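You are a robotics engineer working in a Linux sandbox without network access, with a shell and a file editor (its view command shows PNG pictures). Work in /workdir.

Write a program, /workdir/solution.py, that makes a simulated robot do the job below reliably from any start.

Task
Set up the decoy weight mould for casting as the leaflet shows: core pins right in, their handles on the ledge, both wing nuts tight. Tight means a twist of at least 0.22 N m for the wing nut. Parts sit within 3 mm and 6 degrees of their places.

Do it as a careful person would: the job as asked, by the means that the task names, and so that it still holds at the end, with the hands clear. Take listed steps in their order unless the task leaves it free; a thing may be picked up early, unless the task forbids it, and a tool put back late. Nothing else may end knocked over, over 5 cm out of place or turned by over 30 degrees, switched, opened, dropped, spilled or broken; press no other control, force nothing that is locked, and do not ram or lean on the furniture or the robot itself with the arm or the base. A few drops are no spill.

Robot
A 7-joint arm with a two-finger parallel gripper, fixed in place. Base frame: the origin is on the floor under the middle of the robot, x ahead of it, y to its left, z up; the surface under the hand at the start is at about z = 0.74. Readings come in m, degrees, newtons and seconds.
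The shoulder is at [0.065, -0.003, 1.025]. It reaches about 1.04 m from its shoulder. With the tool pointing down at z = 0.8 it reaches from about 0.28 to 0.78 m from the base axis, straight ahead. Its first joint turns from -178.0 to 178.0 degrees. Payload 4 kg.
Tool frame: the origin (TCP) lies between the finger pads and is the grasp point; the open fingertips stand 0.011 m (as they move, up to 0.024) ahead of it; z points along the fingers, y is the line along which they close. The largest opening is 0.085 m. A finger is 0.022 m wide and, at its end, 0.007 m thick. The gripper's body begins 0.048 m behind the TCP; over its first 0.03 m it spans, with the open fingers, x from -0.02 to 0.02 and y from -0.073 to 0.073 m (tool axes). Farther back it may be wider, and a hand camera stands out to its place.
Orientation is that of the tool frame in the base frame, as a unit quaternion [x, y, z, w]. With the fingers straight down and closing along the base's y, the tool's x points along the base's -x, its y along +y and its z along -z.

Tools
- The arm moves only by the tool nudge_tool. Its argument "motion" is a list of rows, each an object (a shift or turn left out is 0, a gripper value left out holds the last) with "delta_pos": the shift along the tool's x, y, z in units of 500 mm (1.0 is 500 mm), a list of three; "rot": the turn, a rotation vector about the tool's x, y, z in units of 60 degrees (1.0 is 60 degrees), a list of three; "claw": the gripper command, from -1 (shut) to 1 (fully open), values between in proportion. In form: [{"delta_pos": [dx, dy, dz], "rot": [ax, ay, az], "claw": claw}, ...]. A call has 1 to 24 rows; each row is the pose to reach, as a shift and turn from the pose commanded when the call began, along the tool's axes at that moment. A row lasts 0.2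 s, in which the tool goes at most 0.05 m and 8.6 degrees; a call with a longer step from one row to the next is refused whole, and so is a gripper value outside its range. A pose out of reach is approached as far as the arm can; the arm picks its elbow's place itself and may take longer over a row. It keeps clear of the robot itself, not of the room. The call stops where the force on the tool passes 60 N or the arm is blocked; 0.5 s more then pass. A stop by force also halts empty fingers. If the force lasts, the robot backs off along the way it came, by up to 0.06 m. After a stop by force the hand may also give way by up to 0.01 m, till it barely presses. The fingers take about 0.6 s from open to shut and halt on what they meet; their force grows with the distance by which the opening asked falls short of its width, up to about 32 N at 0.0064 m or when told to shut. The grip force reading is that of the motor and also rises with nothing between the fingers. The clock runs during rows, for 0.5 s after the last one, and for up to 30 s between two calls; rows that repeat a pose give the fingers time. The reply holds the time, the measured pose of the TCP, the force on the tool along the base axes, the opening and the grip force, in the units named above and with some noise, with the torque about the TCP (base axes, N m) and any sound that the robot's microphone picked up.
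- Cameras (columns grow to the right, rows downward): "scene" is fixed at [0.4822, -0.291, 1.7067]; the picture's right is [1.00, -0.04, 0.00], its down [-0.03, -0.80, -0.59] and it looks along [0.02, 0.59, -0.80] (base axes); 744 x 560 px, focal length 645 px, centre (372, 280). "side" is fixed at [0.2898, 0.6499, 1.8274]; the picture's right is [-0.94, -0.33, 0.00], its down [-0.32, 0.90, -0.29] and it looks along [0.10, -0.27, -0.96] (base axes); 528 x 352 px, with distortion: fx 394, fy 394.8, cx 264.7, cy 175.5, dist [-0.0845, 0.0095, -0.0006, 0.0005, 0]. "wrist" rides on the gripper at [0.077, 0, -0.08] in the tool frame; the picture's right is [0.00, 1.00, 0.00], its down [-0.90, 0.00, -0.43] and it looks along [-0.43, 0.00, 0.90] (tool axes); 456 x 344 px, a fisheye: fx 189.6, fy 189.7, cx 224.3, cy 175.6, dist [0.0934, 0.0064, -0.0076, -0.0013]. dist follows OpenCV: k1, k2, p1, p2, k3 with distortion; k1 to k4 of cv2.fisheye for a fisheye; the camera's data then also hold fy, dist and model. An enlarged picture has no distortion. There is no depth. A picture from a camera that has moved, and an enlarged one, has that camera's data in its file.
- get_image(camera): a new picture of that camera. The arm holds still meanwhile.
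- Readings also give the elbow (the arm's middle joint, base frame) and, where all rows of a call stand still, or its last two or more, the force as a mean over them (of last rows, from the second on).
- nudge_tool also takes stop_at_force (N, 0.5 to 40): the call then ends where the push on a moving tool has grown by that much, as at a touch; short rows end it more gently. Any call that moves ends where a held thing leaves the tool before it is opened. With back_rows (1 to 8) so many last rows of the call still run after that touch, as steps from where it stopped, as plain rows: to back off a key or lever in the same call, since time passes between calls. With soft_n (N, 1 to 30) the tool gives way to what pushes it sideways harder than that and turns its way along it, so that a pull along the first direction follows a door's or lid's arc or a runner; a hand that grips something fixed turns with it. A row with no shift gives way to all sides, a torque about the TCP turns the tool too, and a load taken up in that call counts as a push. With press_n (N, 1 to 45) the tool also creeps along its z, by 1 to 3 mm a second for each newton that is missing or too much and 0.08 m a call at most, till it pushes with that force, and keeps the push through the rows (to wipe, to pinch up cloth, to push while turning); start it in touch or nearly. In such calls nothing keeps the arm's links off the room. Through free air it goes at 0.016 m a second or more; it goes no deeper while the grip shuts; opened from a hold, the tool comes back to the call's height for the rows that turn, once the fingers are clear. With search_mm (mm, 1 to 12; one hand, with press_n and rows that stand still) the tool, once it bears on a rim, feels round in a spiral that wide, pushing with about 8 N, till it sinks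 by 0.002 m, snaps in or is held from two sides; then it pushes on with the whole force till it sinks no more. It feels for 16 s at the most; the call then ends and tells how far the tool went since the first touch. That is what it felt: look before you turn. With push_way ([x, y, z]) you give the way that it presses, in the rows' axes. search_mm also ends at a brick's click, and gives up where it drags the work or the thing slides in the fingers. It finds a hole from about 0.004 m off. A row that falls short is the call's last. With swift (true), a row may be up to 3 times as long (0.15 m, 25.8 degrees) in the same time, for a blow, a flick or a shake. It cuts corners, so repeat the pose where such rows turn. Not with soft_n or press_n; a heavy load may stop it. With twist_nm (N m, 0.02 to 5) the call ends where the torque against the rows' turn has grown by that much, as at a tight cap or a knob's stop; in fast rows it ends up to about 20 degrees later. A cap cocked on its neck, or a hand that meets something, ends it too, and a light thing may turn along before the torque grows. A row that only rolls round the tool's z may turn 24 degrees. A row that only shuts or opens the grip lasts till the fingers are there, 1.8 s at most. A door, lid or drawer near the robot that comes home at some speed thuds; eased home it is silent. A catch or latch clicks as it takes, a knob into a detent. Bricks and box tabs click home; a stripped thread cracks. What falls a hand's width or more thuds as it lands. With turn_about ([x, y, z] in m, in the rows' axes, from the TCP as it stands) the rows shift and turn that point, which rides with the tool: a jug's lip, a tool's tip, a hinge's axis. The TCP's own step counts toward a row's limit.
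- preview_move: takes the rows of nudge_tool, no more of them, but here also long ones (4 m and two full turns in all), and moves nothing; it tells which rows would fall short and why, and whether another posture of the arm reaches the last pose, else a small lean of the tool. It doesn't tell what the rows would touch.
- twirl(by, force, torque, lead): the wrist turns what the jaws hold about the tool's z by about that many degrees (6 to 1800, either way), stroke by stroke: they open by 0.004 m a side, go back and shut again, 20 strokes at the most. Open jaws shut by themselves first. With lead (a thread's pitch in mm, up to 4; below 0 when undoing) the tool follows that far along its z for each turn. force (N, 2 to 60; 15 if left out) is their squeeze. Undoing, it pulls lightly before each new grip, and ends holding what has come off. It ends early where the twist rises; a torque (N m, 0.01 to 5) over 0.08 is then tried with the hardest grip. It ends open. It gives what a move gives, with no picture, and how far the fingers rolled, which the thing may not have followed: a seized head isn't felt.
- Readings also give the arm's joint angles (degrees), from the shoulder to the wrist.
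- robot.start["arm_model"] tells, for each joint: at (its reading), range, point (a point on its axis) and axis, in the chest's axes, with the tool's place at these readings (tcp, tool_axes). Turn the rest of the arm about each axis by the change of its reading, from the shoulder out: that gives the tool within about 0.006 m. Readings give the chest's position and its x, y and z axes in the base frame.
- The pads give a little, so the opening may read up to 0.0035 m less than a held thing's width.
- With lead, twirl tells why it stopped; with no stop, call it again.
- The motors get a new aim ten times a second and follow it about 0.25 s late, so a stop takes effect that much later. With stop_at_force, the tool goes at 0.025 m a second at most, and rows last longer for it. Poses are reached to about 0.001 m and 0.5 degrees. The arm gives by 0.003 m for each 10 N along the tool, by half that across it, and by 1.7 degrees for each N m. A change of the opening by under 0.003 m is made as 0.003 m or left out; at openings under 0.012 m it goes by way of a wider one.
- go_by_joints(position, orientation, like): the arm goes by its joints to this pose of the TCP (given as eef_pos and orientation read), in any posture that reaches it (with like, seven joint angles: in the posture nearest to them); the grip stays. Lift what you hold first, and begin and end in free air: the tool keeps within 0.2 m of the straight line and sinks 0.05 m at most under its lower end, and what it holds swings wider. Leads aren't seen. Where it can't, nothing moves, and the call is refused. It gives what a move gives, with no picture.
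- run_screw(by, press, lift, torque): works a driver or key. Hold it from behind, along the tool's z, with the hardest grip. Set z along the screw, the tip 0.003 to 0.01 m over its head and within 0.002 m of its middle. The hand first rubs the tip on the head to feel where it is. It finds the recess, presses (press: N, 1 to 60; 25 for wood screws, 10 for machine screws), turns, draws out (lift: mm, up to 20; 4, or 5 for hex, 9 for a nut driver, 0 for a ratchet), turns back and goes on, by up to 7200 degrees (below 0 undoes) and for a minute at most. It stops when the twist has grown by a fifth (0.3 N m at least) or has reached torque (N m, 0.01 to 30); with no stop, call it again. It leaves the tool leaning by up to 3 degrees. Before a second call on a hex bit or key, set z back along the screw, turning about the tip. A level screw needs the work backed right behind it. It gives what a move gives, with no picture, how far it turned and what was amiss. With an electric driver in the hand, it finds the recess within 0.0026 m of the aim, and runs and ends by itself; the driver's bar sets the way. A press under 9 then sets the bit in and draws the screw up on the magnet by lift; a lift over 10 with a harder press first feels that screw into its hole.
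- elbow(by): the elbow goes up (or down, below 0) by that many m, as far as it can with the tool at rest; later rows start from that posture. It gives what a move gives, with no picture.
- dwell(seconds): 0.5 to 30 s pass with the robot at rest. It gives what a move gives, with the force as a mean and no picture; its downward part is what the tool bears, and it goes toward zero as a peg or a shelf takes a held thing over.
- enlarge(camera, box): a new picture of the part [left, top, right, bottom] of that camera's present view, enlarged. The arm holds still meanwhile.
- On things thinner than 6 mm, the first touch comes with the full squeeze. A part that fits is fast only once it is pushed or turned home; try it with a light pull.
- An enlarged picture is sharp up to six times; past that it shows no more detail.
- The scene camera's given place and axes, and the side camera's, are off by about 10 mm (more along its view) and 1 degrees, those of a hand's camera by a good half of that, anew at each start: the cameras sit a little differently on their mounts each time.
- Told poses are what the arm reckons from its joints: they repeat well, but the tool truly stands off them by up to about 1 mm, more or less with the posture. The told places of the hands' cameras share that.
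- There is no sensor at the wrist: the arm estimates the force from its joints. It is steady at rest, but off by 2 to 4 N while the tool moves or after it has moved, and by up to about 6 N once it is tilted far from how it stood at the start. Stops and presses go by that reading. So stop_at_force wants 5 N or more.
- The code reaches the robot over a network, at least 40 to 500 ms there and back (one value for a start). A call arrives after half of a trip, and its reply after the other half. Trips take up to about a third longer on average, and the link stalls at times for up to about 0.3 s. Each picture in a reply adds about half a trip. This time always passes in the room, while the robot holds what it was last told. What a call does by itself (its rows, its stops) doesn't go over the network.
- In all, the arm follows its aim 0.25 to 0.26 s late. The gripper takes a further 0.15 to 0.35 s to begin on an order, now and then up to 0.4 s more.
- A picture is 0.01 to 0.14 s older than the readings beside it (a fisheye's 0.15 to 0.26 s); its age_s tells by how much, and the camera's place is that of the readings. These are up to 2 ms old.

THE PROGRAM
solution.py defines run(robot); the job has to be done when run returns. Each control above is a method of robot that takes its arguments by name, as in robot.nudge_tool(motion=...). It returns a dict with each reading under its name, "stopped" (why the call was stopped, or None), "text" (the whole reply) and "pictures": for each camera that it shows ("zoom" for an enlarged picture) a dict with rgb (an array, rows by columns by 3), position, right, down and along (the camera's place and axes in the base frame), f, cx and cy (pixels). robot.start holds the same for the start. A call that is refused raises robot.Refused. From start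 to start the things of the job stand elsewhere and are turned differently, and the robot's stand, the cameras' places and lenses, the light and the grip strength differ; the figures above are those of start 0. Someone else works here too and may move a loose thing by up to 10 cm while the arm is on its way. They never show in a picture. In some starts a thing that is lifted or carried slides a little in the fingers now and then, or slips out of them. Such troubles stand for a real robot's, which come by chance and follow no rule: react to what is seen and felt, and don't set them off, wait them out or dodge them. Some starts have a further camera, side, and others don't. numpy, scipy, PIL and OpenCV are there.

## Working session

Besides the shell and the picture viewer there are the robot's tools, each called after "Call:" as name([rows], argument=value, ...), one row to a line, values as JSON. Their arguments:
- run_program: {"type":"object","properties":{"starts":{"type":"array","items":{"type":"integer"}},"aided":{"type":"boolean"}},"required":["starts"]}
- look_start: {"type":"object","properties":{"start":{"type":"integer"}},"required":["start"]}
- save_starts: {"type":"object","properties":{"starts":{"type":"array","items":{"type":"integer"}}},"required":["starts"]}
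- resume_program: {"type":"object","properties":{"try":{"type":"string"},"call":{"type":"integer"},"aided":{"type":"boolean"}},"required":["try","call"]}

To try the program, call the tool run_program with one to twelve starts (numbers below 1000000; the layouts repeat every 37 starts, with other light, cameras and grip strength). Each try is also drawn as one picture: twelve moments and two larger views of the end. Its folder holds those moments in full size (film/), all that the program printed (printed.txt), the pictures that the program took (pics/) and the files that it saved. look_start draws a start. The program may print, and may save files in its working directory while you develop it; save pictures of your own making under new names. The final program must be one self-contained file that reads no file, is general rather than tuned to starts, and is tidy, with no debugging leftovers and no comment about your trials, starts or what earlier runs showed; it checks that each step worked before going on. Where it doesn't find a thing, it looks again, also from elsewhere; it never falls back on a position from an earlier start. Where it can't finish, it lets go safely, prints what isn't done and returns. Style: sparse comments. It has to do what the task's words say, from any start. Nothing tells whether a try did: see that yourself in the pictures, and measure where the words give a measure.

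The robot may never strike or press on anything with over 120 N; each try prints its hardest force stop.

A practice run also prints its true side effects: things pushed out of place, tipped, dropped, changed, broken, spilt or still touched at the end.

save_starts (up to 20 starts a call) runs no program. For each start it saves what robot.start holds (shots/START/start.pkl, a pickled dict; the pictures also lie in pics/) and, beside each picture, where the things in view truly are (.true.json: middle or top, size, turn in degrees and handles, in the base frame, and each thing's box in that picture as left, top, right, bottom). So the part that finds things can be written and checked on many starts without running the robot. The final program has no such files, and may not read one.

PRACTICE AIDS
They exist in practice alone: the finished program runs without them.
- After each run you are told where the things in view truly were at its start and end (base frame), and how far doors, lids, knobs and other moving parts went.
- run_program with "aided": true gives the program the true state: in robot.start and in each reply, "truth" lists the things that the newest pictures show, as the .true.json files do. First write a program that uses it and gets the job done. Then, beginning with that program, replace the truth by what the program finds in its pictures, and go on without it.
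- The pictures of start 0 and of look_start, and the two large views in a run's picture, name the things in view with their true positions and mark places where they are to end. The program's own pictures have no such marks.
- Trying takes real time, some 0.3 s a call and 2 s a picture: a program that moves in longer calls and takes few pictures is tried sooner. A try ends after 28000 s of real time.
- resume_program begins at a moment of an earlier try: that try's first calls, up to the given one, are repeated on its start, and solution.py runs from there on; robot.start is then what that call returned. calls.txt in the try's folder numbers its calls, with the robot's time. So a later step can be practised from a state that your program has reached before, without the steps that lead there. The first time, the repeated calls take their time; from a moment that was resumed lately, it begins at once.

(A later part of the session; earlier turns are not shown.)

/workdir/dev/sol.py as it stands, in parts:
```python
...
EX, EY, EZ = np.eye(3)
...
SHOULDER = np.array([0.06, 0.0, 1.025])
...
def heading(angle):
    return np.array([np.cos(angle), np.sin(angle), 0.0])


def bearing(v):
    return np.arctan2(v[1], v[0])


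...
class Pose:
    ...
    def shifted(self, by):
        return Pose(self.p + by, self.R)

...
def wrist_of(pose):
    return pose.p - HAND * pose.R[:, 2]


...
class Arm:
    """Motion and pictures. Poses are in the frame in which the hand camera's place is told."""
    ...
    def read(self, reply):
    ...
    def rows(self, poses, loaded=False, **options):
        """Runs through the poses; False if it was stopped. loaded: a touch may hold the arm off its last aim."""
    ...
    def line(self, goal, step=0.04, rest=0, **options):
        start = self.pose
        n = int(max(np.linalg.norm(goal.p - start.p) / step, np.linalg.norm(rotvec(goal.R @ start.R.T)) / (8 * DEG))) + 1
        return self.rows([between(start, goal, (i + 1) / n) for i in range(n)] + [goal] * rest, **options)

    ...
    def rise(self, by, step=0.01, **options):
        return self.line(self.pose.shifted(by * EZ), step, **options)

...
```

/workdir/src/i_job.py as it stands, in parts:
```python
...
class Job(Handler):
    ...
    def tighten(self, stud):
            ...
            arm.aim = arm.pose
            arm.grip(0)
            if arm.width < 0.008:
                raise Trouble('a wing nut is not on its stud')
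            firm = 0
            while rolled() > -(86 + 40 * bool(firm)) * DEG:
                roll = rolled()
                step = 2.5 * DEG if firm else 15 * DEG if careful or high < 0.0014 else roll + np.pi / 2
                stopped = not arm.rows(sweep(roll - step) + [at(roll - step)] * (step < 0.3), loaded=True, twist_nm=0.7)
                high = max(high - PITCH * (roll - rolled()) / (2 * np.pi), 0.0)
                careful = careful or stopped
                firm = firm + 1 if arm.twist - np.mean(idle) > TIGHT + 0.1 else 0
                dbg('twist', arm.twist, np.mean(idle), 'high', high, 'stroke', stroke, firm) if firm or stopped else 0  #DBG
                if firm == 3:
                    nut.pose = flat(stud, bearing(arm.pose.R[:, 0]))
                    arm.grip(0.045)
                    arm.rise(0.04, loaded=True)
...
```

```bash
cd /workdir && cat dev/dbg.py dev/resume.py dev/log.sh dev/sum.sh dev/tools.py dev/st.py dev/fake.py build.py
```

```text
import pickle as _pk, time as _time
_T0 = _time.time()
_STATE = dict(n=0, calls=0, t=0, quiet=False)
def dbg(*a):
    if _STATE['quiet']: return
    f = lambda x: np.array2string(np.round(x, 4), separator=',', max_line_width=999).replace(' ', '') if isinstance(x, np.ndarray) else ('%.4g' % x if isinstance(x, float) else str(x))
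    print('[c%d t%.0f r%.0f]' % (_STATE['calls'], _STATE['t'], _time.time() - _T0), *map(f, a), file=open('say.txt', 'a'))
def dbg_view(v, tag='', **k):
    _STATE['n'] += 1
    v.n = _STATE['n']
    ok, jpg = cv2.imencode('.png', v.rgb)
    _pk.dump(dict(png=jpg, f=v.f, c=v.c, p0=v.p0, R0=v.R0, fix=v.fix, tag=tag, calls=_STATE['calls'], **k), open('v%03d.pkl' % v.n, 'wb'))
def _err(cell, t):
    T = [u for u in (cell.arm.robot.start.get('truth') or []) if u['name'] == t.name]
    m = t.pose([0, .0275, .008]) if isinstance(t, Core) else t.middle()
    if not T: return np.round(m, 3).tolist()
    return np.round(min((m - u['centre'] for u in T), key=np.linalg.norm) * 1e3, 1).tolist()
def _truth(cell, t):
    """True pose of the nearest same-named thing, relative to the believed one."""
    T = [u for u in (cell.arm.last.get('truth') or []) if u['name'] == t.name]
    m = t.pose([0, .0275, .008]) if isinstance(t, Core) else t.middle()
    if not T: return ''
    u = min(T, key=lambda u: np.linalg.norm(m - u['centre']))
    return 'truth', np.round((u['centre'] - m) * 1e3, 1).tolist(), u['yaw'], u['tilt']
def dbg_mark(v, edges):
    _pk.dump(edges, open('e%03d.pkl' % v.n, 'wb'))
def _pack(o):
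    if isinstance(o, Pose): return ('Pose', o.p, o.R)
    if isinstance(o, Thing): return ('Thing', id(o), type(o).__name__, {k: _pack(v) for k, v in o.__dict__.items()})
    if isinstance(o, type): return ('Kind', o.__name__)
    if isinstance(o, tuple): return ('Tuple', tuple(_pack(x) for x in o))
    if isinstance(o, list): return [_pack(x) for x in o]
    if isinstance(o, dict): return {_pack(k): _pack(v) for k, v in o.items()}
    if isinstance(o, View): return None
    return o
def _unpack(o, memo):
    if isinstance(o, tuple) and len(o) and isinstance(o[0], str) and o[0] == 'Pose': return Pose(o[1], o[2])
    if isinstance(o, tuple) and len(o) and isinstance(o[0], str) and o[0] == 'Thing':
        if o[1] not in memo:
            t = memo[o[1]] = object.__new__(globals()[o[2]]); t.__dict__.update({k: _unpack(v, memo) for k, v in o[3].items()})
        return memo[o[1]]
    if isinstance(o, tuple) and len(o) and isinstance(o[0], str) and o[0] == 'Kind': return globals()[o[1]]
    if isinstance(o, tuple) and len(o) and isinstance(o[0], str) and o[0] == 'Tuple': return tuple(_unpack(x, memo) for x in o[1])
    if isinstance(o, list): return [_unpack(x, memo) for x in o]
    if isinstance(o, dict): return {_unpack(k, memo): _unpack(v, memo) for k, v in o.items()}
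    return o
def dbg_state(c):
    a = c.arm
    lens = {k: v for k, v in a.lens.items() if k != 'rgb'}
    d = dict(cell=_pack({k: v for k, v in c.__dict__.items() if k != 'arm'}), shape=a.lens['rgb'].shape, n=_STATE['n'], calls=_STATE['calls'],
             arm=_pack(dict({k: v for k, v in a.__dict__.items() if k not in ('robot', 'reply', 'last', 'lens')}, lens=lens, offsets=a.offsets[-9:],
                            reply={k: v for k, v in a.reply.items() if k not in ('pictures', 'truth')})))
    _pk.dump(d, open('s%03d.pkl' % _STATE['calls'], 'wb'))
def _restore(cls, robot, d):
    c = object.__new__(cls); memo = {}
    c.__dict__.update(_unpack(d['cell'], memo))
    a = c.arm = object.__new__(Arm); a.__dict__.update(_unpack(d['arm'], memo)); a.robot = robot
    a.lens['rgb'] = np.zeros(d['shape'], np.uint8); a.last = {}
    _STATE['n'] = d['n']; _STATE['calls'] = d['calls']
    return c
import sys,glob,base64,zlib,subprocess
a=sys.argv[1].split(':'); d=glob.glob(f'/workdir/runs/{int(a[0]):03d}_start{a[1]}')[0]
blob=base64.b64encode(zlib.compress(open(f'{d}/s{int(sys.argv[2]):03d}.pkl','rb').read())).decode()
body=open(sys.argv[3]).read() if len(sys.argv)>3 else "def run(robot):\n    _load(robot).finish()\n"
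open('/tmp/exp.py','w').write(f"def _load(robot,cls=None):\n    import zlib,base64\n    return _restore(cls or globals().get('Job') or Handler,robot,_pk.loads(zlib.decompress(base64.b64decode('{blob}'))))\n"+body)
subprocess.run(['python3','/workdir/build.py','exp','/tmp/exp.py']); print(d.split('/')[-1])
#!/bin/bash
# usage: log.sh RUN:START [from_call] [to_call]  -- compact log
d=$(ls -d /workdir/runs/$(printf %03d ${1%%:*})_start${1##*:}); 
awk -v a=${2:-0} -v b=${3:-99999} '{c=substr($1,3)+0} c>=a&&c<=b' $d/say.txt | grep -v 'travel gap' | sed -E 's/ t[0-9]+ r[0-9]+\]/]/; s/ to \[[^]]*\]//; s/ T \[[^]]*\]//; s/ q \[[^]]*\]//; s/stop_at_force/saf/' | cut -c1-${W:-190}
#!/bin/bash
# usage: sum.sh RUN  -- troubles and oddities of each start of a run
for d in /workdir/runs/$(printf %03d $1)_start*; do echo "== $(basename $d) $(tail -1 $d/say.txt | cut -d']' -f1)] $(tail -1 $d/printed.txt | cut -c1-120)"
grep -E "TROUBLE|draw|stopped in|thud|crack|lean -?[1-9]|twist.* 3$" $d/say.txt | grep -v "force on the tool changed" | sed -E 's/ t[0-9]+ r[0-9]+\]/]/; s/ to \[[^]]*\]//; s/ T \[[^]]*\]//; s/ q \[[^]]*\]//' | cut -c1-${W:-150} | head -${N:-25}; done
import sys,glob,pickle; sys.path[:0]=['/workdir/dev','/workdir']
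from sol import *
import sol, mont
sol._STATE['quiet']=True
def rundir(r):
    if r is None: return sorted(glob.glob('/workdir/runs/*'))[-1]
    a=str(r).split(':'); return sorted(glob.glob(f'/workdir/runs/{int(a[0]):03d}_start'+(a[1] if len(a)>1 else '*')))[0]
def loadv(r,n):
    d=pickle.load(open(f'{rundir(r)}/v{n:03d}.pkl','rb'))
    v=View(dict(rgb=cv2.imdecode(d['png'],1),f=d['f'],cx=d['c'][0]+.5,cy=d['c'][1]+.5,position=d['p0'],right=d['R0'][:,0],down=d['R0'][:,1],along=d['R0'][:,2]),d['fix']); v.d=d; v.n=n; return v
def nviews(r): return len(glob.glob(rundir(r)+'/v*.pkl'))
def dots(v,P,im=None,col=(0,255,0)):
    im=v.rgb.copy() if im is None else im
    for u in v.px(np.array(P)[:,:3]):
        if np.abs(u).max()<3000: cv2.circle(im,tuple(np.round(u*8).astype(int)),7,col,-1,cv2.LINE_AA,3)
    return im
def plane(v,O,A,B,ar,br,res=.0001,step=.005):
    a=np.arange(*ar,res); b=np.arange(*br,res)[::-1]
    P=O+a[None,:,None]*A+b[:,None,None]*B; uv=v.px(P).astype(np.float32)
    im=cv2.remap(v.rgb,uv[...,0],uv[...,1],cv2.INTER_CUBIC); im=(255*(im/255.)**.7).astype(np.uint8)
    for t in np.arange(np.ceil(ar[0]/step),ar[1]/step):
        x=int(round((t*step-ar[0])/res)); im[::4,min(x,im.shape[1]-1)]=(0,255,255); cv2.putText(im,'%g'%round(t*step*1e3),(x+1,10),0,.35,(0,255,0))
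    for t in np.arange(np.ceil(br[0]/step),br[1]/step):
        y=len(b)-1-int(round((t*step-br[0])/res)); im[y,::4]=(0,255,255); cv2.putText(im,'%g'%round(t*step*1e3),(0,y-1),0,.35,(0,255,0))
    return im
if __name__=='__main__':
    r=sys.argv[1]; ids=[]
    for a in sys.argv[3:]:
        ids+=list(range(int(a.split('-')[0]),int(a.split('-')[-1])+1))
    cols=int(sys.argv[2]); mont.mont([loadv(r,i).rgb for i in ids],'/workdir/m1.png',cols,min(456,1600//cols),labels=[str(i) for i in ids])
from fake import *
def state(r,call):
    d=pickle.load(open(f'{rundir(r)}/s{call:03d}.pkl','rb')); return sol._restore(Job,None,d)
from tools import *
LAY=pickle.load(open('/workdir/dev/layouts.pkl','rb'))
def fake(i,cls=None):
    c=object.__new__(cls or Handler); L=LAY[i]
    c.bench=BENCH; c.base=Base(Pose(*L['base'])); c.leaflet=Leaflet(Pose(*L['foot'])); c.base.done=c.leaflet.done=True
    c.things=[c.base,c.leaflet]; c.held=c.hold=None; c.spots=np.zeros((0,3))
    K={k.name:k for k in KINDS}
    for u in L['things']:
        k=K.get(u['name'])
        if k is None: continue
        p=flat([*u['centre'][:2],u['foot_top_z'][0]],u['yaw']*DEG)
        if k is Core: p=p*Pose([0,-.0275,0])
        c.things.append(k(p,0,1.5))
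    return c
def draw(c,extra=(),S=500):
    im=np.full((int(1.5*S),int(1.4*S),3),235,np.uint8); f=lambda p:(int((p[0]+.3)*S),int((1.0-p[1])*S))
    for r in (.3,.72): cv2.circle(im,f(SHOULDER),int(r*S),(180,180,180),1)
    for t in c.things:
        col={Top:(0,0,255),Base:(0,0,0),Leaflet:(0,160,0),Block:(200,200,100)}.get(type(t),(200,0,0))
        for s in t.shape()[:3 if not isinstance(t,Leaflet) else 1]:
            P=s.pose(np.array(list(itertools.product(*[(-h,h) for h in s.half]))))
            cv2.polylines(im,[cv2.convexHull(np.array([f(p) for p in P]))],True,col,1)
    for pose in extra:
        cv2.polylines(im,[np.array([f(p) for p in pose(np.array([[.105,.026,0],[-.105,.026,0],[-.105,-.026,0],[.105,-.026,0]]))])],True,(255,0,255),1)
    return im
if __name__=='__main__':
    ims=[]
    for i in range(20):
        c=fake(i); t=c.loose(Top)
        if not t: print(i,'no top'); continue
        t=t[0]; M=c.base.pose; d=t.pose.p-SHOULDER
        plan=c.plan(t,[M*flat([0,0,0],a*DEG) for a in (0,180)],.046)
        print(i,'r %.3f'%np.hypot(*d[:2]),'angle from radial %.0f'%(wrap(bearing(t.pose.R[:,0])-bearing(d),np.pi)/DEG),'mould r %.3f'%apart(M.p,SHOULDER),'ang %.0f'%(wrap(bearing(M.R[:,0])-bearing(M.p-SHOULDER),np.pi)/DEG),'lean %.0f'%(np.linalg.norm(attitude(plan[0])[0])/DEG) if plan else 'NONE')
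        if not plan: ims.append((i,draw(c)))
    mont.mont([a[1] for a in ims],'/workdir/m1.png',4,460,labels=[str(a[0]) for a in ims])
import sys,glob,re
mode=sys.argv[1] if len(sys.argv)>1 else 'dbg'
s='\n\n'.join(open(f).read().strip('\n')+'\n' for f in sorted(glob.glob('/workdir/src/*.py')))
if mode=='final':
    s=''.join(l for l in s.splitlines(True) if '#DBG' not in l)
else:
    s+='\n\n'+open('/workdir/dev/dbg.py').read()
    if mode=='exp': s+='\n\n'+open(sys.argv[2]).read()
open('/workdir/solution.py','w').write(s)
open('/workdir/dev/sol.py','w').write(s)
compile(s,'solution.py','exec')
```

```bash
cd /workdir && dev/sum.sh 17; ls runs/017_start9 | head -30
```

```text
== 017_start0 [c1061 t2034 r1830] Stopped, as a core pin could not be taken. Not fitted: core pin, core pin, core pin, mould top, brass collar, brass coll
[c212] TROUBLE a core pin could not be taken
[c333] TROUBLE a core pin could not be taken
[c454] TROUBLE a core pin could not be taken
[c575] TROUBLE a core pin could not be taken
[c696] TROUBLE a core pin could not be taken
[c817] TROUBLE a core pin could not be taken
[c938] TROUBLE a core pin could not be taken
[c1059] TROUBLE a core pin could not be taken
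== 017_start13 [c860 t1220 r1064] Stopped, as a mould top could not be taken. Not fitted: mould top, brass collar, brass collar, wing nut, wing nut, pouri
[c134] draw 0.6989 15 -64.17 None
[c142] plan mould top lean 24 slack 0.018 cost 1.065
[c151] plan mould top lean 24 slack 0.018 cost 1.066
[c160] plan mould top lean 24 slack 0.018 cost 1.065
[c169] plan mould top lean 24 slack 0.018 cost 1.066
[c178] plan mould top lean 24 slack 0.018 cost 1.065
[c187] plan mould top lean 24 slack 0.018 cost 1.065
[c196] plan mould top lean 24 slack 0.018 cost 1.065
[c205] plan mould top lean 24 slack 0.018 cost 1.066
[c214] plan mould top lean 24 slack 0.018 cost 1.065
[c221] TROUBLE a mould top could not be taken
[c224] plan mould top lean 24 slack 0.018 cost 1.066
[c233] plan mould top lean 24 slack 0.018 cost 1.066
[c242] plan mould top lean 24 slack 0.018 cost 1.065
[c251] plan mould top lean 24 slack 0.018 cost 1.066
[c260] plan mould top lean 24 slack 0.018 cost 1.066
[c269] plan mould top lean 24 slack 0.018 cost 1.066
[c278] plan mould top lean 24 slack 0.018 cost 1.065
[c287] plan mould top lean 24 slack 0.018 cost 1.066
[c296] plan mould top lean 24 slack 0.018 cost 1.066
[c305] plan mould top lean 24 slack 0.018 cost 1.065
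[c312] TROUBLE a mould top could not be taken
[c315] plan mould top lean 24 slack 0.018 cost 1.066
[c324] plan mould top lean 24 slack 0.018 cost 1.066
[c333] plan mould top lean 24 slack 0.018 cost 1.066
== 017_start17 [c1039 t1887 r1671] Stopped, as a core pin could not be taken. Not fitted: core pin, core pin, core pin, core pin, mould top, brass collar, 
[c190] TROUBLE a core pin could not be taken
[c311] TROUBLE a core pin could not be taken
[c432] TROUBLE a core pin could not be taken
[c553] TROUBLE a core pin could not be taken
[c674] TROUBLE a core pin could not be taken
[c795] TROUBLE a core pin could not be taken
[c916] TROUBLE a core pin could not be taken
[c1037] TROUBLE a core pin could not be taken
== 017_start2 [c203 t335 r386] TypeError: can't multiply sequence by non-int of type 'numpy.bool'
[c120] plan core pin lean -13 slack 0.018 cost 2.319
[c137] plan mould top lean 13 slack 0.018 cost 1.07
== 017_start8 [c209 t400 r434] TypeError: can't multiply sequence by non-int of type 'numpy.bool'
[c135] draw 0.7236 11 -45.84 None
[c143] plan mould top lean 30 slack 0.018 cost 0.9266
[c149] rows 5  err [-7.8,0.4,-29.5] [0.,2.3,-0.] F [0.4,-0.1,-4.7] w 0.0521 stopped in row 5: the arm was blocked 
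[c159] plan brass collar lean 8 slack 0.018 cost 1.689
== 017_start9 [c1275 t2615 r2635] Stopped, as a mould top was not found. Not fitted: mould top, brass collar, brass collar, wing nut, wing nut, pouring cu
[c125] rows 24  err [-185.8,161.5,51.2] [0.1,0.,-52.2] F [0.4,0.3,-0.6] w 0 stopped in row 12: the held thing left the tool 
[c125] TROUBLE a core pin slipped out of the fingers
[c146] plan mould top lean 37 slack 0.018 cost 0.8498
[c152] rows 5  err [-8.9,0.2,-39.4] [-0.2,2.3,0.1] F [-0.4,1.6,-3.] w 0.052 stopped in row 5: the arm was blocked 
[c154] TROUBLE a mould top sits askew in the fingers
[c156] rows 15  err [162.6,-35.2,57.2] [-1.2,7.2,-52.7] F [-1.2,1.6,1.3] w 0 stopped in row 4: the held thing left the tool 
[c367] TROUBLE a mould top was not found
[c518] TROUBLE a mould top was not found
[c669] TROUBLE a mould top was not found
[c820] TROUBLE a mould top was not found
[c971] TROUBLE a mould top was not found
[c1122] TROUBLE a mould top was not found
[c1273] TROUBLE a mould top was not found
calls.txt
e019.pkl
e020.pkl
e024.pkl
e025.pkl
e029.pkl
e030.pkl
e034.pkl
e035.pkl
e039.pkl
e040.pkl
e047.pkl
e048.pkl
e052.pkl
film
film.png
pics
printed.txt
s036.pkl
s045.pkl
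s052.pkl
s061.pkl
s068.pkl
s077.pkl
s084.pkl
s093.pkl
s100.pkl
s109.pkl
s1122.pkl
s1123.pkl
```

```bash
cd /workdir && W=230 dev/log.sh 17:9 119 160; echo; W=230 dev/log.sh 17:13 132 152
```

```text
[c119] rows 21  err [-0.2,0.1,-0.1] [-0.1,0.1,-0.2] F [-0.45,2.22,-0.17] w 0.0452  
[c120] standoff 43 core pin snap [-0.19,0.65,0.] 0.65 both [-0.03,0.22,0.91,0.,0.,0.81] 0.5934 ('truth', [-0.4, -0.7, 0.6], -160.0, 0)
[c121] rows 2  err [-0.,-0.,0.] [-0.1,0.2,-0.3] F [-1.8,0.2,0.4] w 0.0344  
[c122] rows 5 {'saf': 8} err [0.5,-0.1,0.] [0.2,-0.4,0.3] F [0.3,1.8,1.] w 0.0344  
[c123] rows 3  err [0.6,-0.,0.3] [0.2,-0.4,0.3] F [0.35,1.82,1.03] w 0.016  
[c123] gripped 0.016 off [0.2,-0.53,-0.32]
[c124] rows 5  err [-0.1,-0.2,-0.4] [-0.,-0.,0.1] F [-1.4,1.4,-1.3] w 0.016  
[c125] rows 24  err [-185.8,161.5,51.2] [0.1,0.,-52.2] F [0.4,0.3,-0.6] w 0 stopped in row 12: the held thing left the tool 
[c125] TROUBLE a core pin slipped out of the fingers
[c127] rows 9  err [0.5,0.1,0.5] [-0.3,0.1,0.] F [-0.46,1.77,-0.1] w 0.0852  
[c128] scan 44 [('core pin', 0, [1.0, 0.6], [62.4, 32.2, -0.6])]
[c129] rows 4  err [-0.1,-0.2,-0.5] [0.3,0.1,-0.1] F [-0.56,1.6,-0.53] w 0.0852  
[c130] scan 45 [('core pin', 0, [1.0, 0.67], [62.3, 31.9, -0.6])]
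[c130] plan core pin lean 0 slack 0.018 cost 1.262
[c131] rows 10  err [0.2,0.6,-0.6] [-0.2,0.,0.2] F [-0.94,1.28,-0.66] w 0.0452  
[c132] standoff 46 core pin snap [-0.16,0.4,0.] 0.7359 both [0.33,0.25,1.16,0.,0.,1.48] 0.63 ('truth', [-0.3, 0.1, 0.6], -105.0, 0)
[c133] rows 2  err [0.1,-0.2,-0.2] [-0.2,0.,-0.4] F [-0.7,1.8,-0.5] w 0.034  
[c134] rows 5 {'saf': 8} err [0.1,0.1,0.4] [0.4,-0.2,0.2] F [-0.7,0.9,-0.7] w 0.034  
[c135] rows 3  err [0.1,0.2,0.6] [0.4,-0.2,0.2] F [-0.73,0.93,-0.56] w 0.016  
[c135] gripped 0.016 off [-0.,-0.22,-0.58]
[c136] rows 5  err [-0.2,0.1,0.] [0.,0.,-0.1] F [-2.8,0.9,-2.4] w 0.016  
[c137] rows 17  err [0.3,0.1,-0.] [-0.1,0.,-0.] F [-1.4,1.5,0.] w 0.016  
[c138] in hand 47 core pin [0.53,0.33,2.01] [0.1,-1.3,-0.] 0.6656 ('truth', [-0.2, -0.7, -3.4], -45.0, 2)
[c139] sight 48 [0.3,-0.06,0.32,-0.19,0.19,-0.32] 0.6204
[c140] rows 4  err [-0.1,0.6,-0.1] [-0.1,0.2,-0.] F [-2.2,1.2,-1.2] w 0.016  
[c141] rows 8 {'saf': 7} err [0.,0.3,2.2] [0.2,-0.4,0.1] F [-2.2,1.2,0.7] w 0.016  
[c141] down [0.17,0.59,1.52] 0.001197
[c142] rows 3  err [-0.6,-0.1,0.4] [0.1,-0.1,-0.] F [-1.42,1.57,0.59] w 0.0208  
[c143] rows 5  err [-0.3,-0.2,-0.1] [0.1,-0.3,-0.] F [-0.2,1.5,-2.1] w 0.0208  
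[c144] confirm 49 core pin 0 [0.24,-0.3,0.39] 0.6837 ('truth', [-0.9, -0.7, 0.6], -45.0, 0)
[c145] rows 10  err [-0.9,-0.7,0.2] [-0.2,0.2,-0.] F [-1.07,1.94,0.27] w 0.0852  
[c146] scan 50 [('mould top', 0, [1.0, 0.86], [-0.1, 1.2, -0.6])]
[c146] plan mould top lean 37 slack 0.018 cost 0.8498
[c147] rows 5  err [-0.2,-0.8,-0.6] [-0.1,0.1,-0.2] F [-0.17,1.54,0.59] w 0.0704  
[c148] standoff 51 mould top snap [0.08,-0.12,0.] 0.6694 both [0.06,-0.06,-0.09,0.,0.,-0.39] 0.7641 ('truth', [0.1, -1.2, 0.6], -171.0, 0)
[c149] rows 2  err [0.2,0.2,0.1] [-0.1,0.2,-0.1] F [-0.6,1.7,0.3] w 0.0704  
[c150] rows 5 {'saf': 8} err [0.4,0.3,0.1] [-0.,0.,-0.1] F [0.6,1.,0.9] w 0.0704  
[c151] rows 3  err [0.1,-0.3,0.4] [-0.,-0.1,-0.2] F [0.3,1.17,0.63] w 0.052  
[c151] gripped 0.052 off [0.33,0.29,-0.29]
[c152] rows 5  err [-8.9,0.2,-39.4] [-0.2,2.3,0.1] F [-0.4,1.6,-3.] w 0.052 stopped in row 5: the arm was blocked 
[c153] rows 19  err [5.7,-8.6,6.5] [-0.2,-0.7,-0.8] F [8.,-6.8,-1.2] w 0.052  
[c154] in hand 52 mould top [1.68,-0.04,-2.] [-0.1,3.7,0.1] 0.1644 ('truth', [1.9, -4.1, -1.0], 134.0, 17)
[c154] TROUBLE a mould top sits askew in the fingers
[c155] rows 3  err [-3.8,5.,-3.6] [0.,0.4,0.3] F [2.5,-3.,-3.3] w 0.052  
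[c156] rows 15  err [162.6,-35.2,57.2] [-1.2,7.2,-52.7] F [-1.2,1.6,1.3] w 0 stopped in row 4: the held thing left the tool 
[c158] rows 11  err [-0.4,-0.,0.3] [0.1,0.,0.2] F [-1.34,2.31,-0.28] w 0.0852  
[c159] scan 53 [('pouring cup', 0, [0.81, 0.45], [-0.1, 1.1, -0.6])]
[c160] rows 5  err [-0.2,0.1,-0.4] [0.1,0.,0.2] F [-1.56,1.13,-0.79] w 0.0852  

[c132] confirm 46 core pin 0 [-0.03,-0.51,0.07] 0.6351 ('truth', [-0.7, -1.5, 0.2], -45.0, 0)
[c133] rows 12  err [0.,-1.3,-0.3] [0.2,0.2,-0.2] F [2.93,0.37,-0.07] w 0.0853  
[c134] scan 47 [('mould top', 0, [1.0, 0.71], [0.0, 1.2, -0.2])]
[c134] draw 0.6989 15 -64.17 None
[c135] rows 8  err [-0.,0.6,-0.1] [-0.2,0.,-0.3] F [1.13,2.98,2.18] w 0.08  
[c136] standoff 48 mould top snap [0.06,-0.73,0.] 0.3928 both [0.01,0.03,-0.2,0.,0.,0.02] 0.5999 ('truth', [-0.0, -1.2, 0.2], -56.0, 0)
[c137] rows 9 {'saf': 8} err [-0.,-0.5,-1.1] [0.,-0.2,0.3] F [1.8,1.8,1.4] w 0.08  
[c138] rows 15 {'saf': 25} err [3.2,-3.6,11.] [-0.5,-1.1,-0.4] F [4.7,0.2,7.1] w 0.08  
[c139] rows 1  err [-1.7,2.4,-2.1] [0.3,0.4,-0.] F [1.,2.3,6.2] w 0.0803  
[c140] rows 3  err [-1.6,0.7,-8.7] [0.1,0.7,0.1] F [3.5,1.2,-1.1] w 0.08  
[c141] rows 11  err [0.4,0.4,0.2] [0.,0.1,0.1] F [1.29,1.62,0.47] w 0.0853  
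[c142] scan 49 [('mould top', 0, [1.0, 0.75], [-109.4, -12.6, -0.2]), ('brass collar', 0, [1.0, 0.74], [-0.1, 1.2, -0.2]), ('wing nut', 0, [1.0, 0.56], [0.1, 0.9, -0.2])]
[c142] plan mould top lean 24 slack 0.018 cost 1.065
[c143] rows 10  err [-50.8,-0.4,55.4] [-7.8,14.3,-41.5] F [1.5,3.4,-1.] w 0.0699  ['out of reach, approached as far as the arm can: row 2 (row 2: joint 7 at its end (1 is at the shoulder); short by 0.004 m and 3.0 degrees)']
[c144] standoff 50 mould top snap [0.16,-0.21,0.] 0.7903 both [0.1,-0.14,0.01,0.,0.,0.25] 0.8105 ('truth', [-0.6, -0.4, 0.2], -121.0, 0)
[c145] rows 7  err [-48.7,-0.9,67.5] [-6.8,12.3,-38.9] F [1.7,2.9,-0.2] w 0.0699  ['out of reach, approached as far as the arm can: row 1 (row 1: joint 7 at its end (1 is at the shoulder); short by 0.009 m and 4.0 degrees)']
[c146] rows 18 {'saf': 8} err [-48.7,-1.,89.2] [-6.6,12.,-38.4] F [1.5,2.3,-0.9] w 0.0699  ['out of reach, approached as far as the arm can: row 1 (row 1: joint 7 at its end (1 is at the shoulder); short by 0.005 m and 2.0 degrees
[c147] rows 3  err [-48.7,-1.,88.4] [-6.6,12.,-38.4] F [2.29,2.28,-0.67] w 0  
[c147] gripped 0 off [12.23,-41.15,-91.36]
[c148] rows 3  err [-48.8,-1.,88.4] [-6.6,12.,-38.4] F [2.44,2.25,-0.62] w 0.0699  
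[c149] rows 6  err [-48.9,-1.2,47.3] [-6.6,12.,-38.4] F [2.2,2.6,-0.1] w 0.0699  ['out of reach, approached as far as the arm can: row 1 (row 1: joint 7 at its end (1 is at the shoulder); short by 0.011 m and 6.0 degrees)']
[c150] rows 4  err [0.,0.6,1.] [-0.,-0.3,0.4] F [1.93,1.69,-0.62] w 0.0847  
[c151] scan 51 [('mould top', 0, [1.0, 0.78], [-109.7, -12.5, -0.2]), ('wing nut', 0, [1.0, 0.62], [0.1, 1.0, -0.2])]
[c151] plan mould top lean 24 slack 0.018 cost 1.066
[c152] rows 10  err [-39.3,-2.7,37.9] [-5.,9.3,-36.8] F [3.4,-1.,1.7] w 0.0699  ['out of reach, approached as far as the arm can: row 3 (row 3: joint 7 at its end (1 is at the shoulder); short by 0.006 m and 4.0 degrees)']
```

```bash
cd /workdir && W=230 dev/log.sh 17:8 133 160; grep -n "c149\|c152" runs/017_start8/say.txt | head -3 | cut -c1-400; sed -n 145,155p runs/017_start8/calls.txt | cut -c1-200
```

```text
[c133] confirm 46 core pin 0 [0.54,-0.67,0.21] 0.7027 ('truth', [1.1, -0.5, 0.1], -45.0, 0)
[c134] rows 12  err [0.1,-0.,-0.2] [-0.3,0.2,0.1] F [0.46,1.22,0.49] w 0.0851  
[c135] scan 47 [('mould top', 0, [1.0, 0.83], [-1.6, 0.2, -0.1])]
[c135] draw 0.7236 11 -45.84 None
[c136] rows 6  err [-0.6,-0.7,0.1] [0.2,-0.1,-0.5] F [1.96,2.23,1.01] w 0.08  
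[c137] standoff 48 mould top snap [0.24,0.12,0.] 0.4053 both [0.09,0.02,-0.26,0.,0.,0.38] 0.661 ('truth', [1.6, -0.2, 0.1], -91.0, 0)
[c138] rows 9 {'saf': 8} err [0.4,1.1,0.6] [0.2,-0.2,0.] F [0.4,0.4,1.2] w 0.08  
[c139] rows 11 {'saf': 25} err [3.1,-2.,10.7] [-0.1,-1.1,0.4] F [6.8,-2.,10.8] w 0.0804  
[c140] rows 1  err [-1.5,2.2,-3.] [0.2,0.3,0.] F [4.1,-0.8,8.] w 0.0804  
[c141] rows 3  err [-1.6,-1.1,-8.6] [-0.1,0.8,-0.1] F [0.2,0.,2.8] w 0.08  
[c142] rows 11  err [0.9,0.1,0.1] [0.2,-0.3,-0.1] F [1.53,-0.88,0.55] w 0.0851  
[c143] scan 49 [('mould top', 0, [1.0, 0.85], [-75.5, 29.7, -0.1]), ('brass collar', 0, [1.0, 0.8], [-1.6, -0.1, -0.1])]
[c143] plan mould top lean 30 slack 0.018 cost 0.9266
[c144] rows 8  err [-0.3,-0.5,-0.1] [-0.4,-0.1,-0.2] F [-0.05,1.93,0.18] w 0.0699  
[c145] standoff 50 mould top snap [-0.04,0.03,0.] 0.7419 both [-0.04,-0.,-0.24,0.,0.,0.22] 0.8287 ('truth', [1.5, 0.3, 0.1], -138.0, 0)
[c146] rows 2  err [-0.3,0.4,0.2] [0.1,-0.1,0.4] F [-0.6,1.6,1.7] w 0.0699  
[c147] rows 5 {'saf': 8} err [0.3,0.4,0.1] [0.1,-0.,-0.2] F [1.5,2.8,0.1] w 0.0705  
[c148] rows 3  err [0.2,0.3,-0.3] [0.1,-0.,-0.2] F [1.57,2.76,0.32] w 0.0521  
[c148] gripped 0.0521 off [0.14,-0.1,0.48]
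[c149] rows 5  err [-7.8,0.4,-29.5] [0.,2.3,-0.] F [0.4,-0.1,-4.7] w 0.0521 stopped in row 5: the arm was blocked 
[c150] rows 20  err [-0.8,-0.3,-0.6] [0.2,-0.2,0.2] F [0.6,0.,-3.9] w 0.0521  
[c151] in hand 51 mould top [-0.16,-0.07,0.07] [-0.1,0.2,-0.1] 0.6551 ('truth', [1.6, -0.4, 0.7], 135.0, 0)
[c152] sight 52 [-0.15,-0.09,0.18,-0.17,-0.09,0.02] 0.4112
[c153] rows 3  err [-0.1,-0.2,0.4] [0.1,-0.1,-0.3] F [0.8,0.2,-3.2] w 0.0521  
[c154] rows 23 {'saf': 7} err [-0.,1.1,0.7] [0.1,-0.,0.2] F [1.6,0.3,-3.2] w 0.0521  
[c154] down [-0.84,0.65,-0.17] -0.0003458
[c155] rows 3  err [-0.,-0.1,0.6] [0.1,-0.,0.2] F [1.6,0.93,1.24] w 0.0568  
[c156] rows 5  err [0.1,0.4,0.9] [0.1,-0.,0.] F [1.8,-0.3,0.2] w 0.0568  
[c157] confirm 53 mould top 0 [-0.5,0.32,-0.29] 0.7216 ('truth', [1.9, 0.4, 0.1], 135.0, 0)
[c158] rows 12  err [0.9,0.2,0.5] [-0.1,-0.1,0.] F [1.36,-0.26,0.21] w 0.0851  
[c159] scan 54 [('brass collar', 0, [1.0, 0.62], [-1.5, 0.2, -0.1])]
[c159] plan brass collar lean 8 slack 0.018 cost 1.689
[c160] rows 4  err [-0.3,0.1,-0.1] [0.1,-0.2,-0.3] F [1.4,-1.2,1.2] w 0.0452  
207:[c149 t289 r307] rows 5  to [0.8854,0.0731,0.8133] err [-7.8,0.4,-29.5] [0.,2.3,-0.] F [0.4,-0.1,-4.7] T [0.01,0.16,0.03] w 0.0521 q [-4,27,59,52] stopped in row 5: the arm was blocked 
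208:[c149 t289 r307] travel gap 0.001 rise 0.04 bow 0
211:[c152 t294 r317] sight 52 [-0.15,-0.09,0.18,-0.17,-0.09,0.02] 0.4112
145 280.9 s enlarge
146 282.5 s nudge_tool
147 284.4 s nudge_tool
148 286.4 s nudge_tool
149 288.8 s nudge_tool
150 293.9 s nudge_tool
151 294.2 s enlarge
152 294.7 s enlarge
153 296.4 s nudge_tool
154 301.9 s nudge_tool
155 303.5 s nudge_tool
```

```bash
cd /workdir && grep -E "^\[c(13[3-9]|14[0-3]|150|152) " runs/017_start13/say.txt | grep rows | sed -E 's/ err .* w / w /' | cut -c1-200; echo; grep -E "^\[c(14[5-9]|15[0-6]) " runs/017_start9/say.txt | grep rows | sed -E 's/ err .* T / T /' | cut -c1-200
```

```text
[c133 t244 r260] rows 12  to [0.8728,0.0781,0.853] w 0.0853 q [5,36,55,2]  
[c135 t247 r263] rows 8  to [1.0006,0.117,0.8137] w 0.08 q [-36,20,32,61]  
[c137 t250 r266] rows 9 {'stop_at_force': 8} to [1.0006,0.1171,0.7635] w 0.08 q [-39,14,33,66]  
[c138 t258 r279] rows 15 {'stop_at_force': 25} to [0.8593,0.0551,0.7635] w 0.08 q [-18,68,-51,53]  
[c139 t259 r282] rows 1  to [0.8676,0.0485,0.7745] w 0.0803 q [-18,67,-51,54]  
[c140 t260 r283] rows 3  to [0.866,0.0508,0.8224] w 0.08 q [-19,68,-51,59]  
[c141 t263 r285] rows 11  to [0.7792,0.0695,0.8832] w 0.0853 q [-64,29,-89,165]  
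[c143 t266 r288] rows 10  to [0.8433,0.0704,0.8137] w 0.0699 q [-83,28,-90,176]  ['out of reach, approached as far as the arm can: row 2 (row 2: joint 7 at its end (1 is at the shoulder); short by 0.0
[c150 t276 r295] rows 4  to [0.7862,0.0669,0.8678] w 0.0847 q [-100,44,-92,154]  
[c152 t278 r298] rows 10  to [0.8431,0.0705,0.8137] w 0.0699 q [-102,39,-88,175]  ['out of reach, approached as far as the arm can: row 3 (row 3: joint 7 at its end (1 is at the shoulder); short by 0.

[c145 t242 r263] rows 10  to [0.8881,0.0321,0.8526] T [-0.36,-0.03,-0.21] w 0.0852 q [8,30,58,2]  
[c147 t245 r265] rows 5  to [0.9631,0.0342,0.8131] T [-0.08,0.29,-0.22] w 0.0704 q [2,24,43,13]  
[c149 t246 r267] rows 2  to [0.9632,0.0341,0.7951] T [-0.02,0.09,-0.15] w 0.0704 q [2,24,41,13]  
[c150 t248 r268] rows 5 {'stop_at_force': 8} to [0.9632,0.0341,0.7731] T [-0.05,0.32,-0.01] w 0.0704 q [2,24,39,14]  
[c151 t250 r273] rows 3  to [0.9632,0.0341,0.7731] T [0.01,0.07,-0.15] w 0.052 q [2,25,39,14]  
[c152 t252 r277] rows 5  to [0.9633,0.0338,0.8135] T [-0.03,-0.14,-0.08] w 0.052 q [2,24,42,13] stopped in row 5: the arm was blocked 
[c153 t257 r285] rows 19  to [0.6747,0.2883,0.8443] T [-0.06,-0.16,-0.12] w 0.052 q [43,60,58,-82]  
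[c155 t258 r287] rows 3  to [0.6803,0.2799,0.8704] T [0.06,-0.04,-0.19] w 0.052 q [43,59,60,-82]  
[c156 t260 r290] rows 15  to [0.4433,0.3561,0.8039] T [-0.06,0.01,-0.06] w 0 q [35,81,42,-66] stopped in row 4: the held thing left the tool 
```

View /workdir/runs/017_start9/film.png

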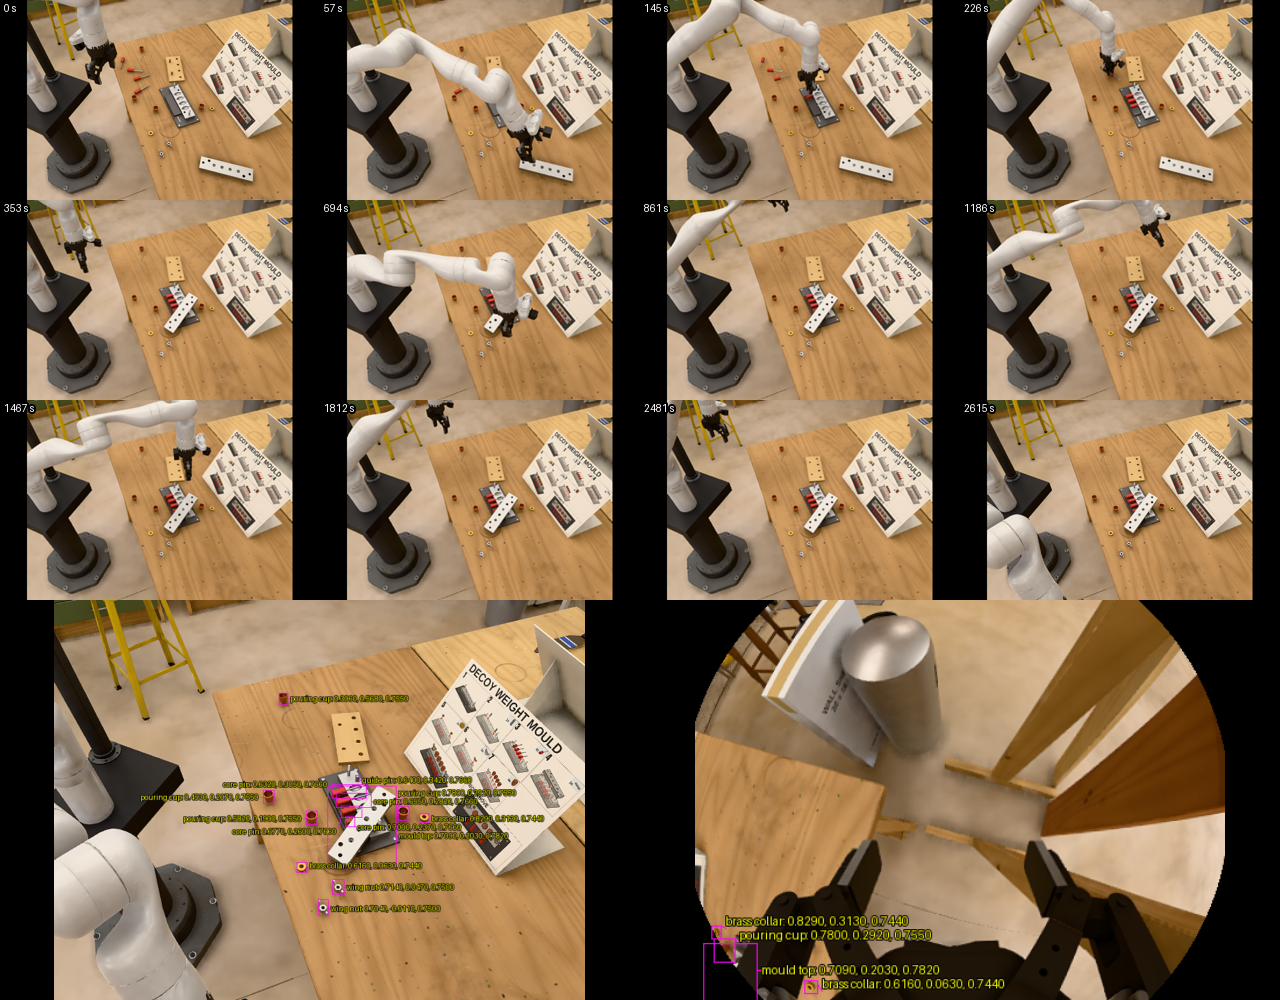

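```bash
cd /workdir && sed -i 's/\[at(roll - step)\] \* (step < 0.3)/[at(roll - step)] * int(step < 0.3)/' src/i_job.py && cat > dev/e_lift.py <<'E'
def run(robot):
    arm = Arm.__new__(Arm); arm.robot = robot; arm.bias = np.zeros(3); arm.claw = -1.0
    arm.read(robot.start); arm.aim = arm.pose
    p0 = arm.pose
    out = heading(bearing(p0.p - SHOULDER))
    def say(tag):
        print(tag, 'dz %.1f dr %.1f' % ((arm.pose.p - p0.p)[2] * 1e3, (arm.pose.p - p0.p) @ out * 1e3), arm.force, np.round(arm.reply['joint angles']), 'wrist', round(np.linalg.norm(wrist_of(arm.pose) - SHOULDER), 3), arm.stopped)
    m = robot.start.get('arm_model'); 
    print(robot.preview_move(motion=[{'delta_pos': ((p0.R.T @ (0.04 * EZ)) / .5).tolist(), 'rot': [0, 0, 0], 'claw': -1}])['text'][:400])
    arm.rows([p0.shifted(z * EZ) for z in np.linspace(0.001, 0.012, 12)] + [p0.shifted(0.012 * EZ)] * 6); say('slow')
    print(arm.reply['text'][:900])
    for k in range(1, 7):
        arm.line(p0.shifted(0.012 * EZ - 0.015 * k * out), 0.005, rest=3); say('in')
    for k in range(3):
        arm.rise(0.02, 0.01, rest=2); say('up')
    for k in range(6):
        arm.line(arm.pose.shifted(0.015 * out), 0.005, rest=3); say('out')
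E
python3 build.py exp dev/e_lift.py
```

```text
(no output)
```

Call:
resume_program(try="017_start9", call=151, aided=true)

```text
start 9: the program ran to its end; ended at 286 s after 17 calls; force stops 0; side effects: mould top is still touched; picture: runs/018_start9/film.png
truly, at the start (base frame, m): guide pin middle [0.509, 0.533, 0.76], turned -60.0 degrees; guide pin middle [0.559, 0.446, 0.76], turned -60.0 degrees; core pin middle [0.252, 0.419, 0.748], turned -160.0 degrees; pouring cup middle [0.453, 0.207, 0.755], turned 112.0 degrees; core pin middle [0.354, 0.394, 0.748], turned -73.0 degrees; pouring cup middle [0.306, 0.568, 0.755], turned 30.0 degrees; core pin middle [0.413, 0.364, 0.748], turned -41.0 degrees; pouring cup middle [0.78, 0.292, 0.755], turned -141.0 degrees; core pin middle [0.455, 0.287, 0.748], turned -28.0 degrees; pouring cup middle [0.582, 0.19, 0.755], turned 79.0 degrees; mould top middle [0.97, 0.034, 0.751], turned -171.0 degrees; brass collar middle [0.829, 0.313, 0.744], turned -13.0 degrees; brass collar middle [0.616, 0.063, 0.744], turned -103.0 degrees; wing nut middle [0.704, -0.011, 0.75], turned 144.0 degrees; wing nut middle [0.714, 0.047, 0.75], turned -32.0 degrees
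truly, at the end (base frame, m): guide pin middle [0.64, 0.342, 0.766], turned -75.0 degrees; core pin middle [0.7, 0.237, 0.766], turned -45.0 degrees; pouring cup middle [0.453, 0.207, 0.755], turned 112.0 degrees; core pin middle [0.677, 0.26, 0.766], turned -46.0 degrees; pouring cup middle [0.306, 0.568, 0.755], turned 30.0 degrees; core pin middle [0.655, 0.282, 0.766], turned -46.0 degrees; pouring cup middle [0.78, 0.292, 0.755], turned -141.0 degrees; core pin middle [0.632, 0.305, 0.766], turned -46.0 degrees; pouring cup middle [0.582, 0.19, 0.755], turned 79.0 degrees; mould top middle [0.95, 0.034, 0.751], turned -171.0 degrees; brass collar middle [0.829, 0.313, 0.744], turned -13.0 degrees; brass collar middle [0.616, 0.063, 0.744], turned -103.0 degrees; wing nut middle [0.704, -0.011, 0.75], turned 144.0 degrees; wing nut middle [0.714, 0.047, 0.75], turned -32.0 degrees; decoy weight mould leaflet middle [0.933, 0.434, 0.873], turned -43.0 degrees
every row is in reach
slow dz 0.2 dr -2.8 [-1.47  1.75 -1.92] [  1.  79.   2.  25. -10.  40.  14.] wrist 0.718 None
t: 254.4
eef_pos: [0.9597, 0.0331, 0.7746]
orientation: [0.948, 0.072, 0.311, -0.023]
wrist_force: [-0.6, 1.9, -1.6]
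mean force: [-1.47, 1.75, -1.92]
ft_torque: [-0.23, 0.24, -0.18]
gripper_width: 0.052
grip_force: 35.2
joint angles: [0.7, 79.4, 2.1, 24.9, -10.4, 40.0, 13.5]
elbow: [0.4741, 0.0001, 1.102]
joints allow a turn about the tool's z of: [200.0, -170.0]
chest position: [0.0003, -0.0001, 1.0247]
chest axes: [[1.0, 0.0, -0.0001], [0.0, 1.0, 0.0], [0.0001, 0.0, 1.0]]
in dz 0.2 dr -18.5 [ 0.35  2.2  -3.59] [  0.  75.   1.  35. -11.  34.  15.] wrist 0.701 None
in dz 0.7 dr -31.8 [ 0.99  1.96 -4.19] [  0.  73.   0.  41. -10.  31.  16.] wrist 0.691 stopped in row 7: the arm was blocked; the commanded pose is now the measured one
in dz 13.7 dr -45.5 [-0.35  1.44 -3.66] [ -0.  69.  -1.  48. -11.  27.  17.] wrist 0.673 None
in dz 10.4 dr -60.7 [ 0.87  2.05 -5.  ] [ -0.  67.  -1.  54. -10.  23.  17.] wrist 0.657 None
in dz 11.6 dr -74.7 [ 0.02  1.47 -5.05] [ -1.  65.  -2.  58. -11.  20.  18.] wrist 0.644 None
in dz 11.9 dr -89.9 [ 0.11  2.05 -5.81] [ -1.  63.  -2.  63. -10.  18.  18.] wrist 0.628 None
up dz 32.1 dr -90.0 [-0.53  1.78 -4.85] [ -1.  61.  -2.  63. -10.  19.  18.] wrist 0.629 None
up dz 51.9 dr -89.8 [-0.06  1.21 -4.66] [ -0.  59.  -2.  63. -10.  21.  17.] wrist 0.63 None
up dz 72.1 dr -89.8 [ 0.18  1.69 -5.22] [ -0.  58.  -1.  62. -10.  24.  17.] wrist 0.632 None
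out dz 72.3 dr -75.3 [-0.31  0.8  -5.32] [  0.  60.  -0.  58. -10.  26.  16.] wrist 0.646 None
out dz 72.0 dr -60.1 [-1.6   0.79 -5.17] [  0.  62.   0.  52. -10.  29.  16.] wrist 0.661 None
out dz 72.2 dr -44.9 [-0.2   1.87 -5.79] [  0.  64.   1.  47. -10.  32.  15.] wrist 0.676 None
out dz 71.5 dr -30.2 [-0.71  0.99 -4.23] [  1.  67.   1.  40. -10.  36.  14.] wrist 0.692 None
out dz 0.8 dr -32.3 [-0.47  0.76 -3.68] [  1.  75.   2.  33. -10.  40.  13.] wrist 0.706 stopped in row 6: the arm was blocked; the commanded pose is now the measured one
out dz 0.5 dr -18.2 [-0.77  1.71 -3.38] [ 1. 79.  2. 24. -9. 46. 12.] wrist 0.72 None
```

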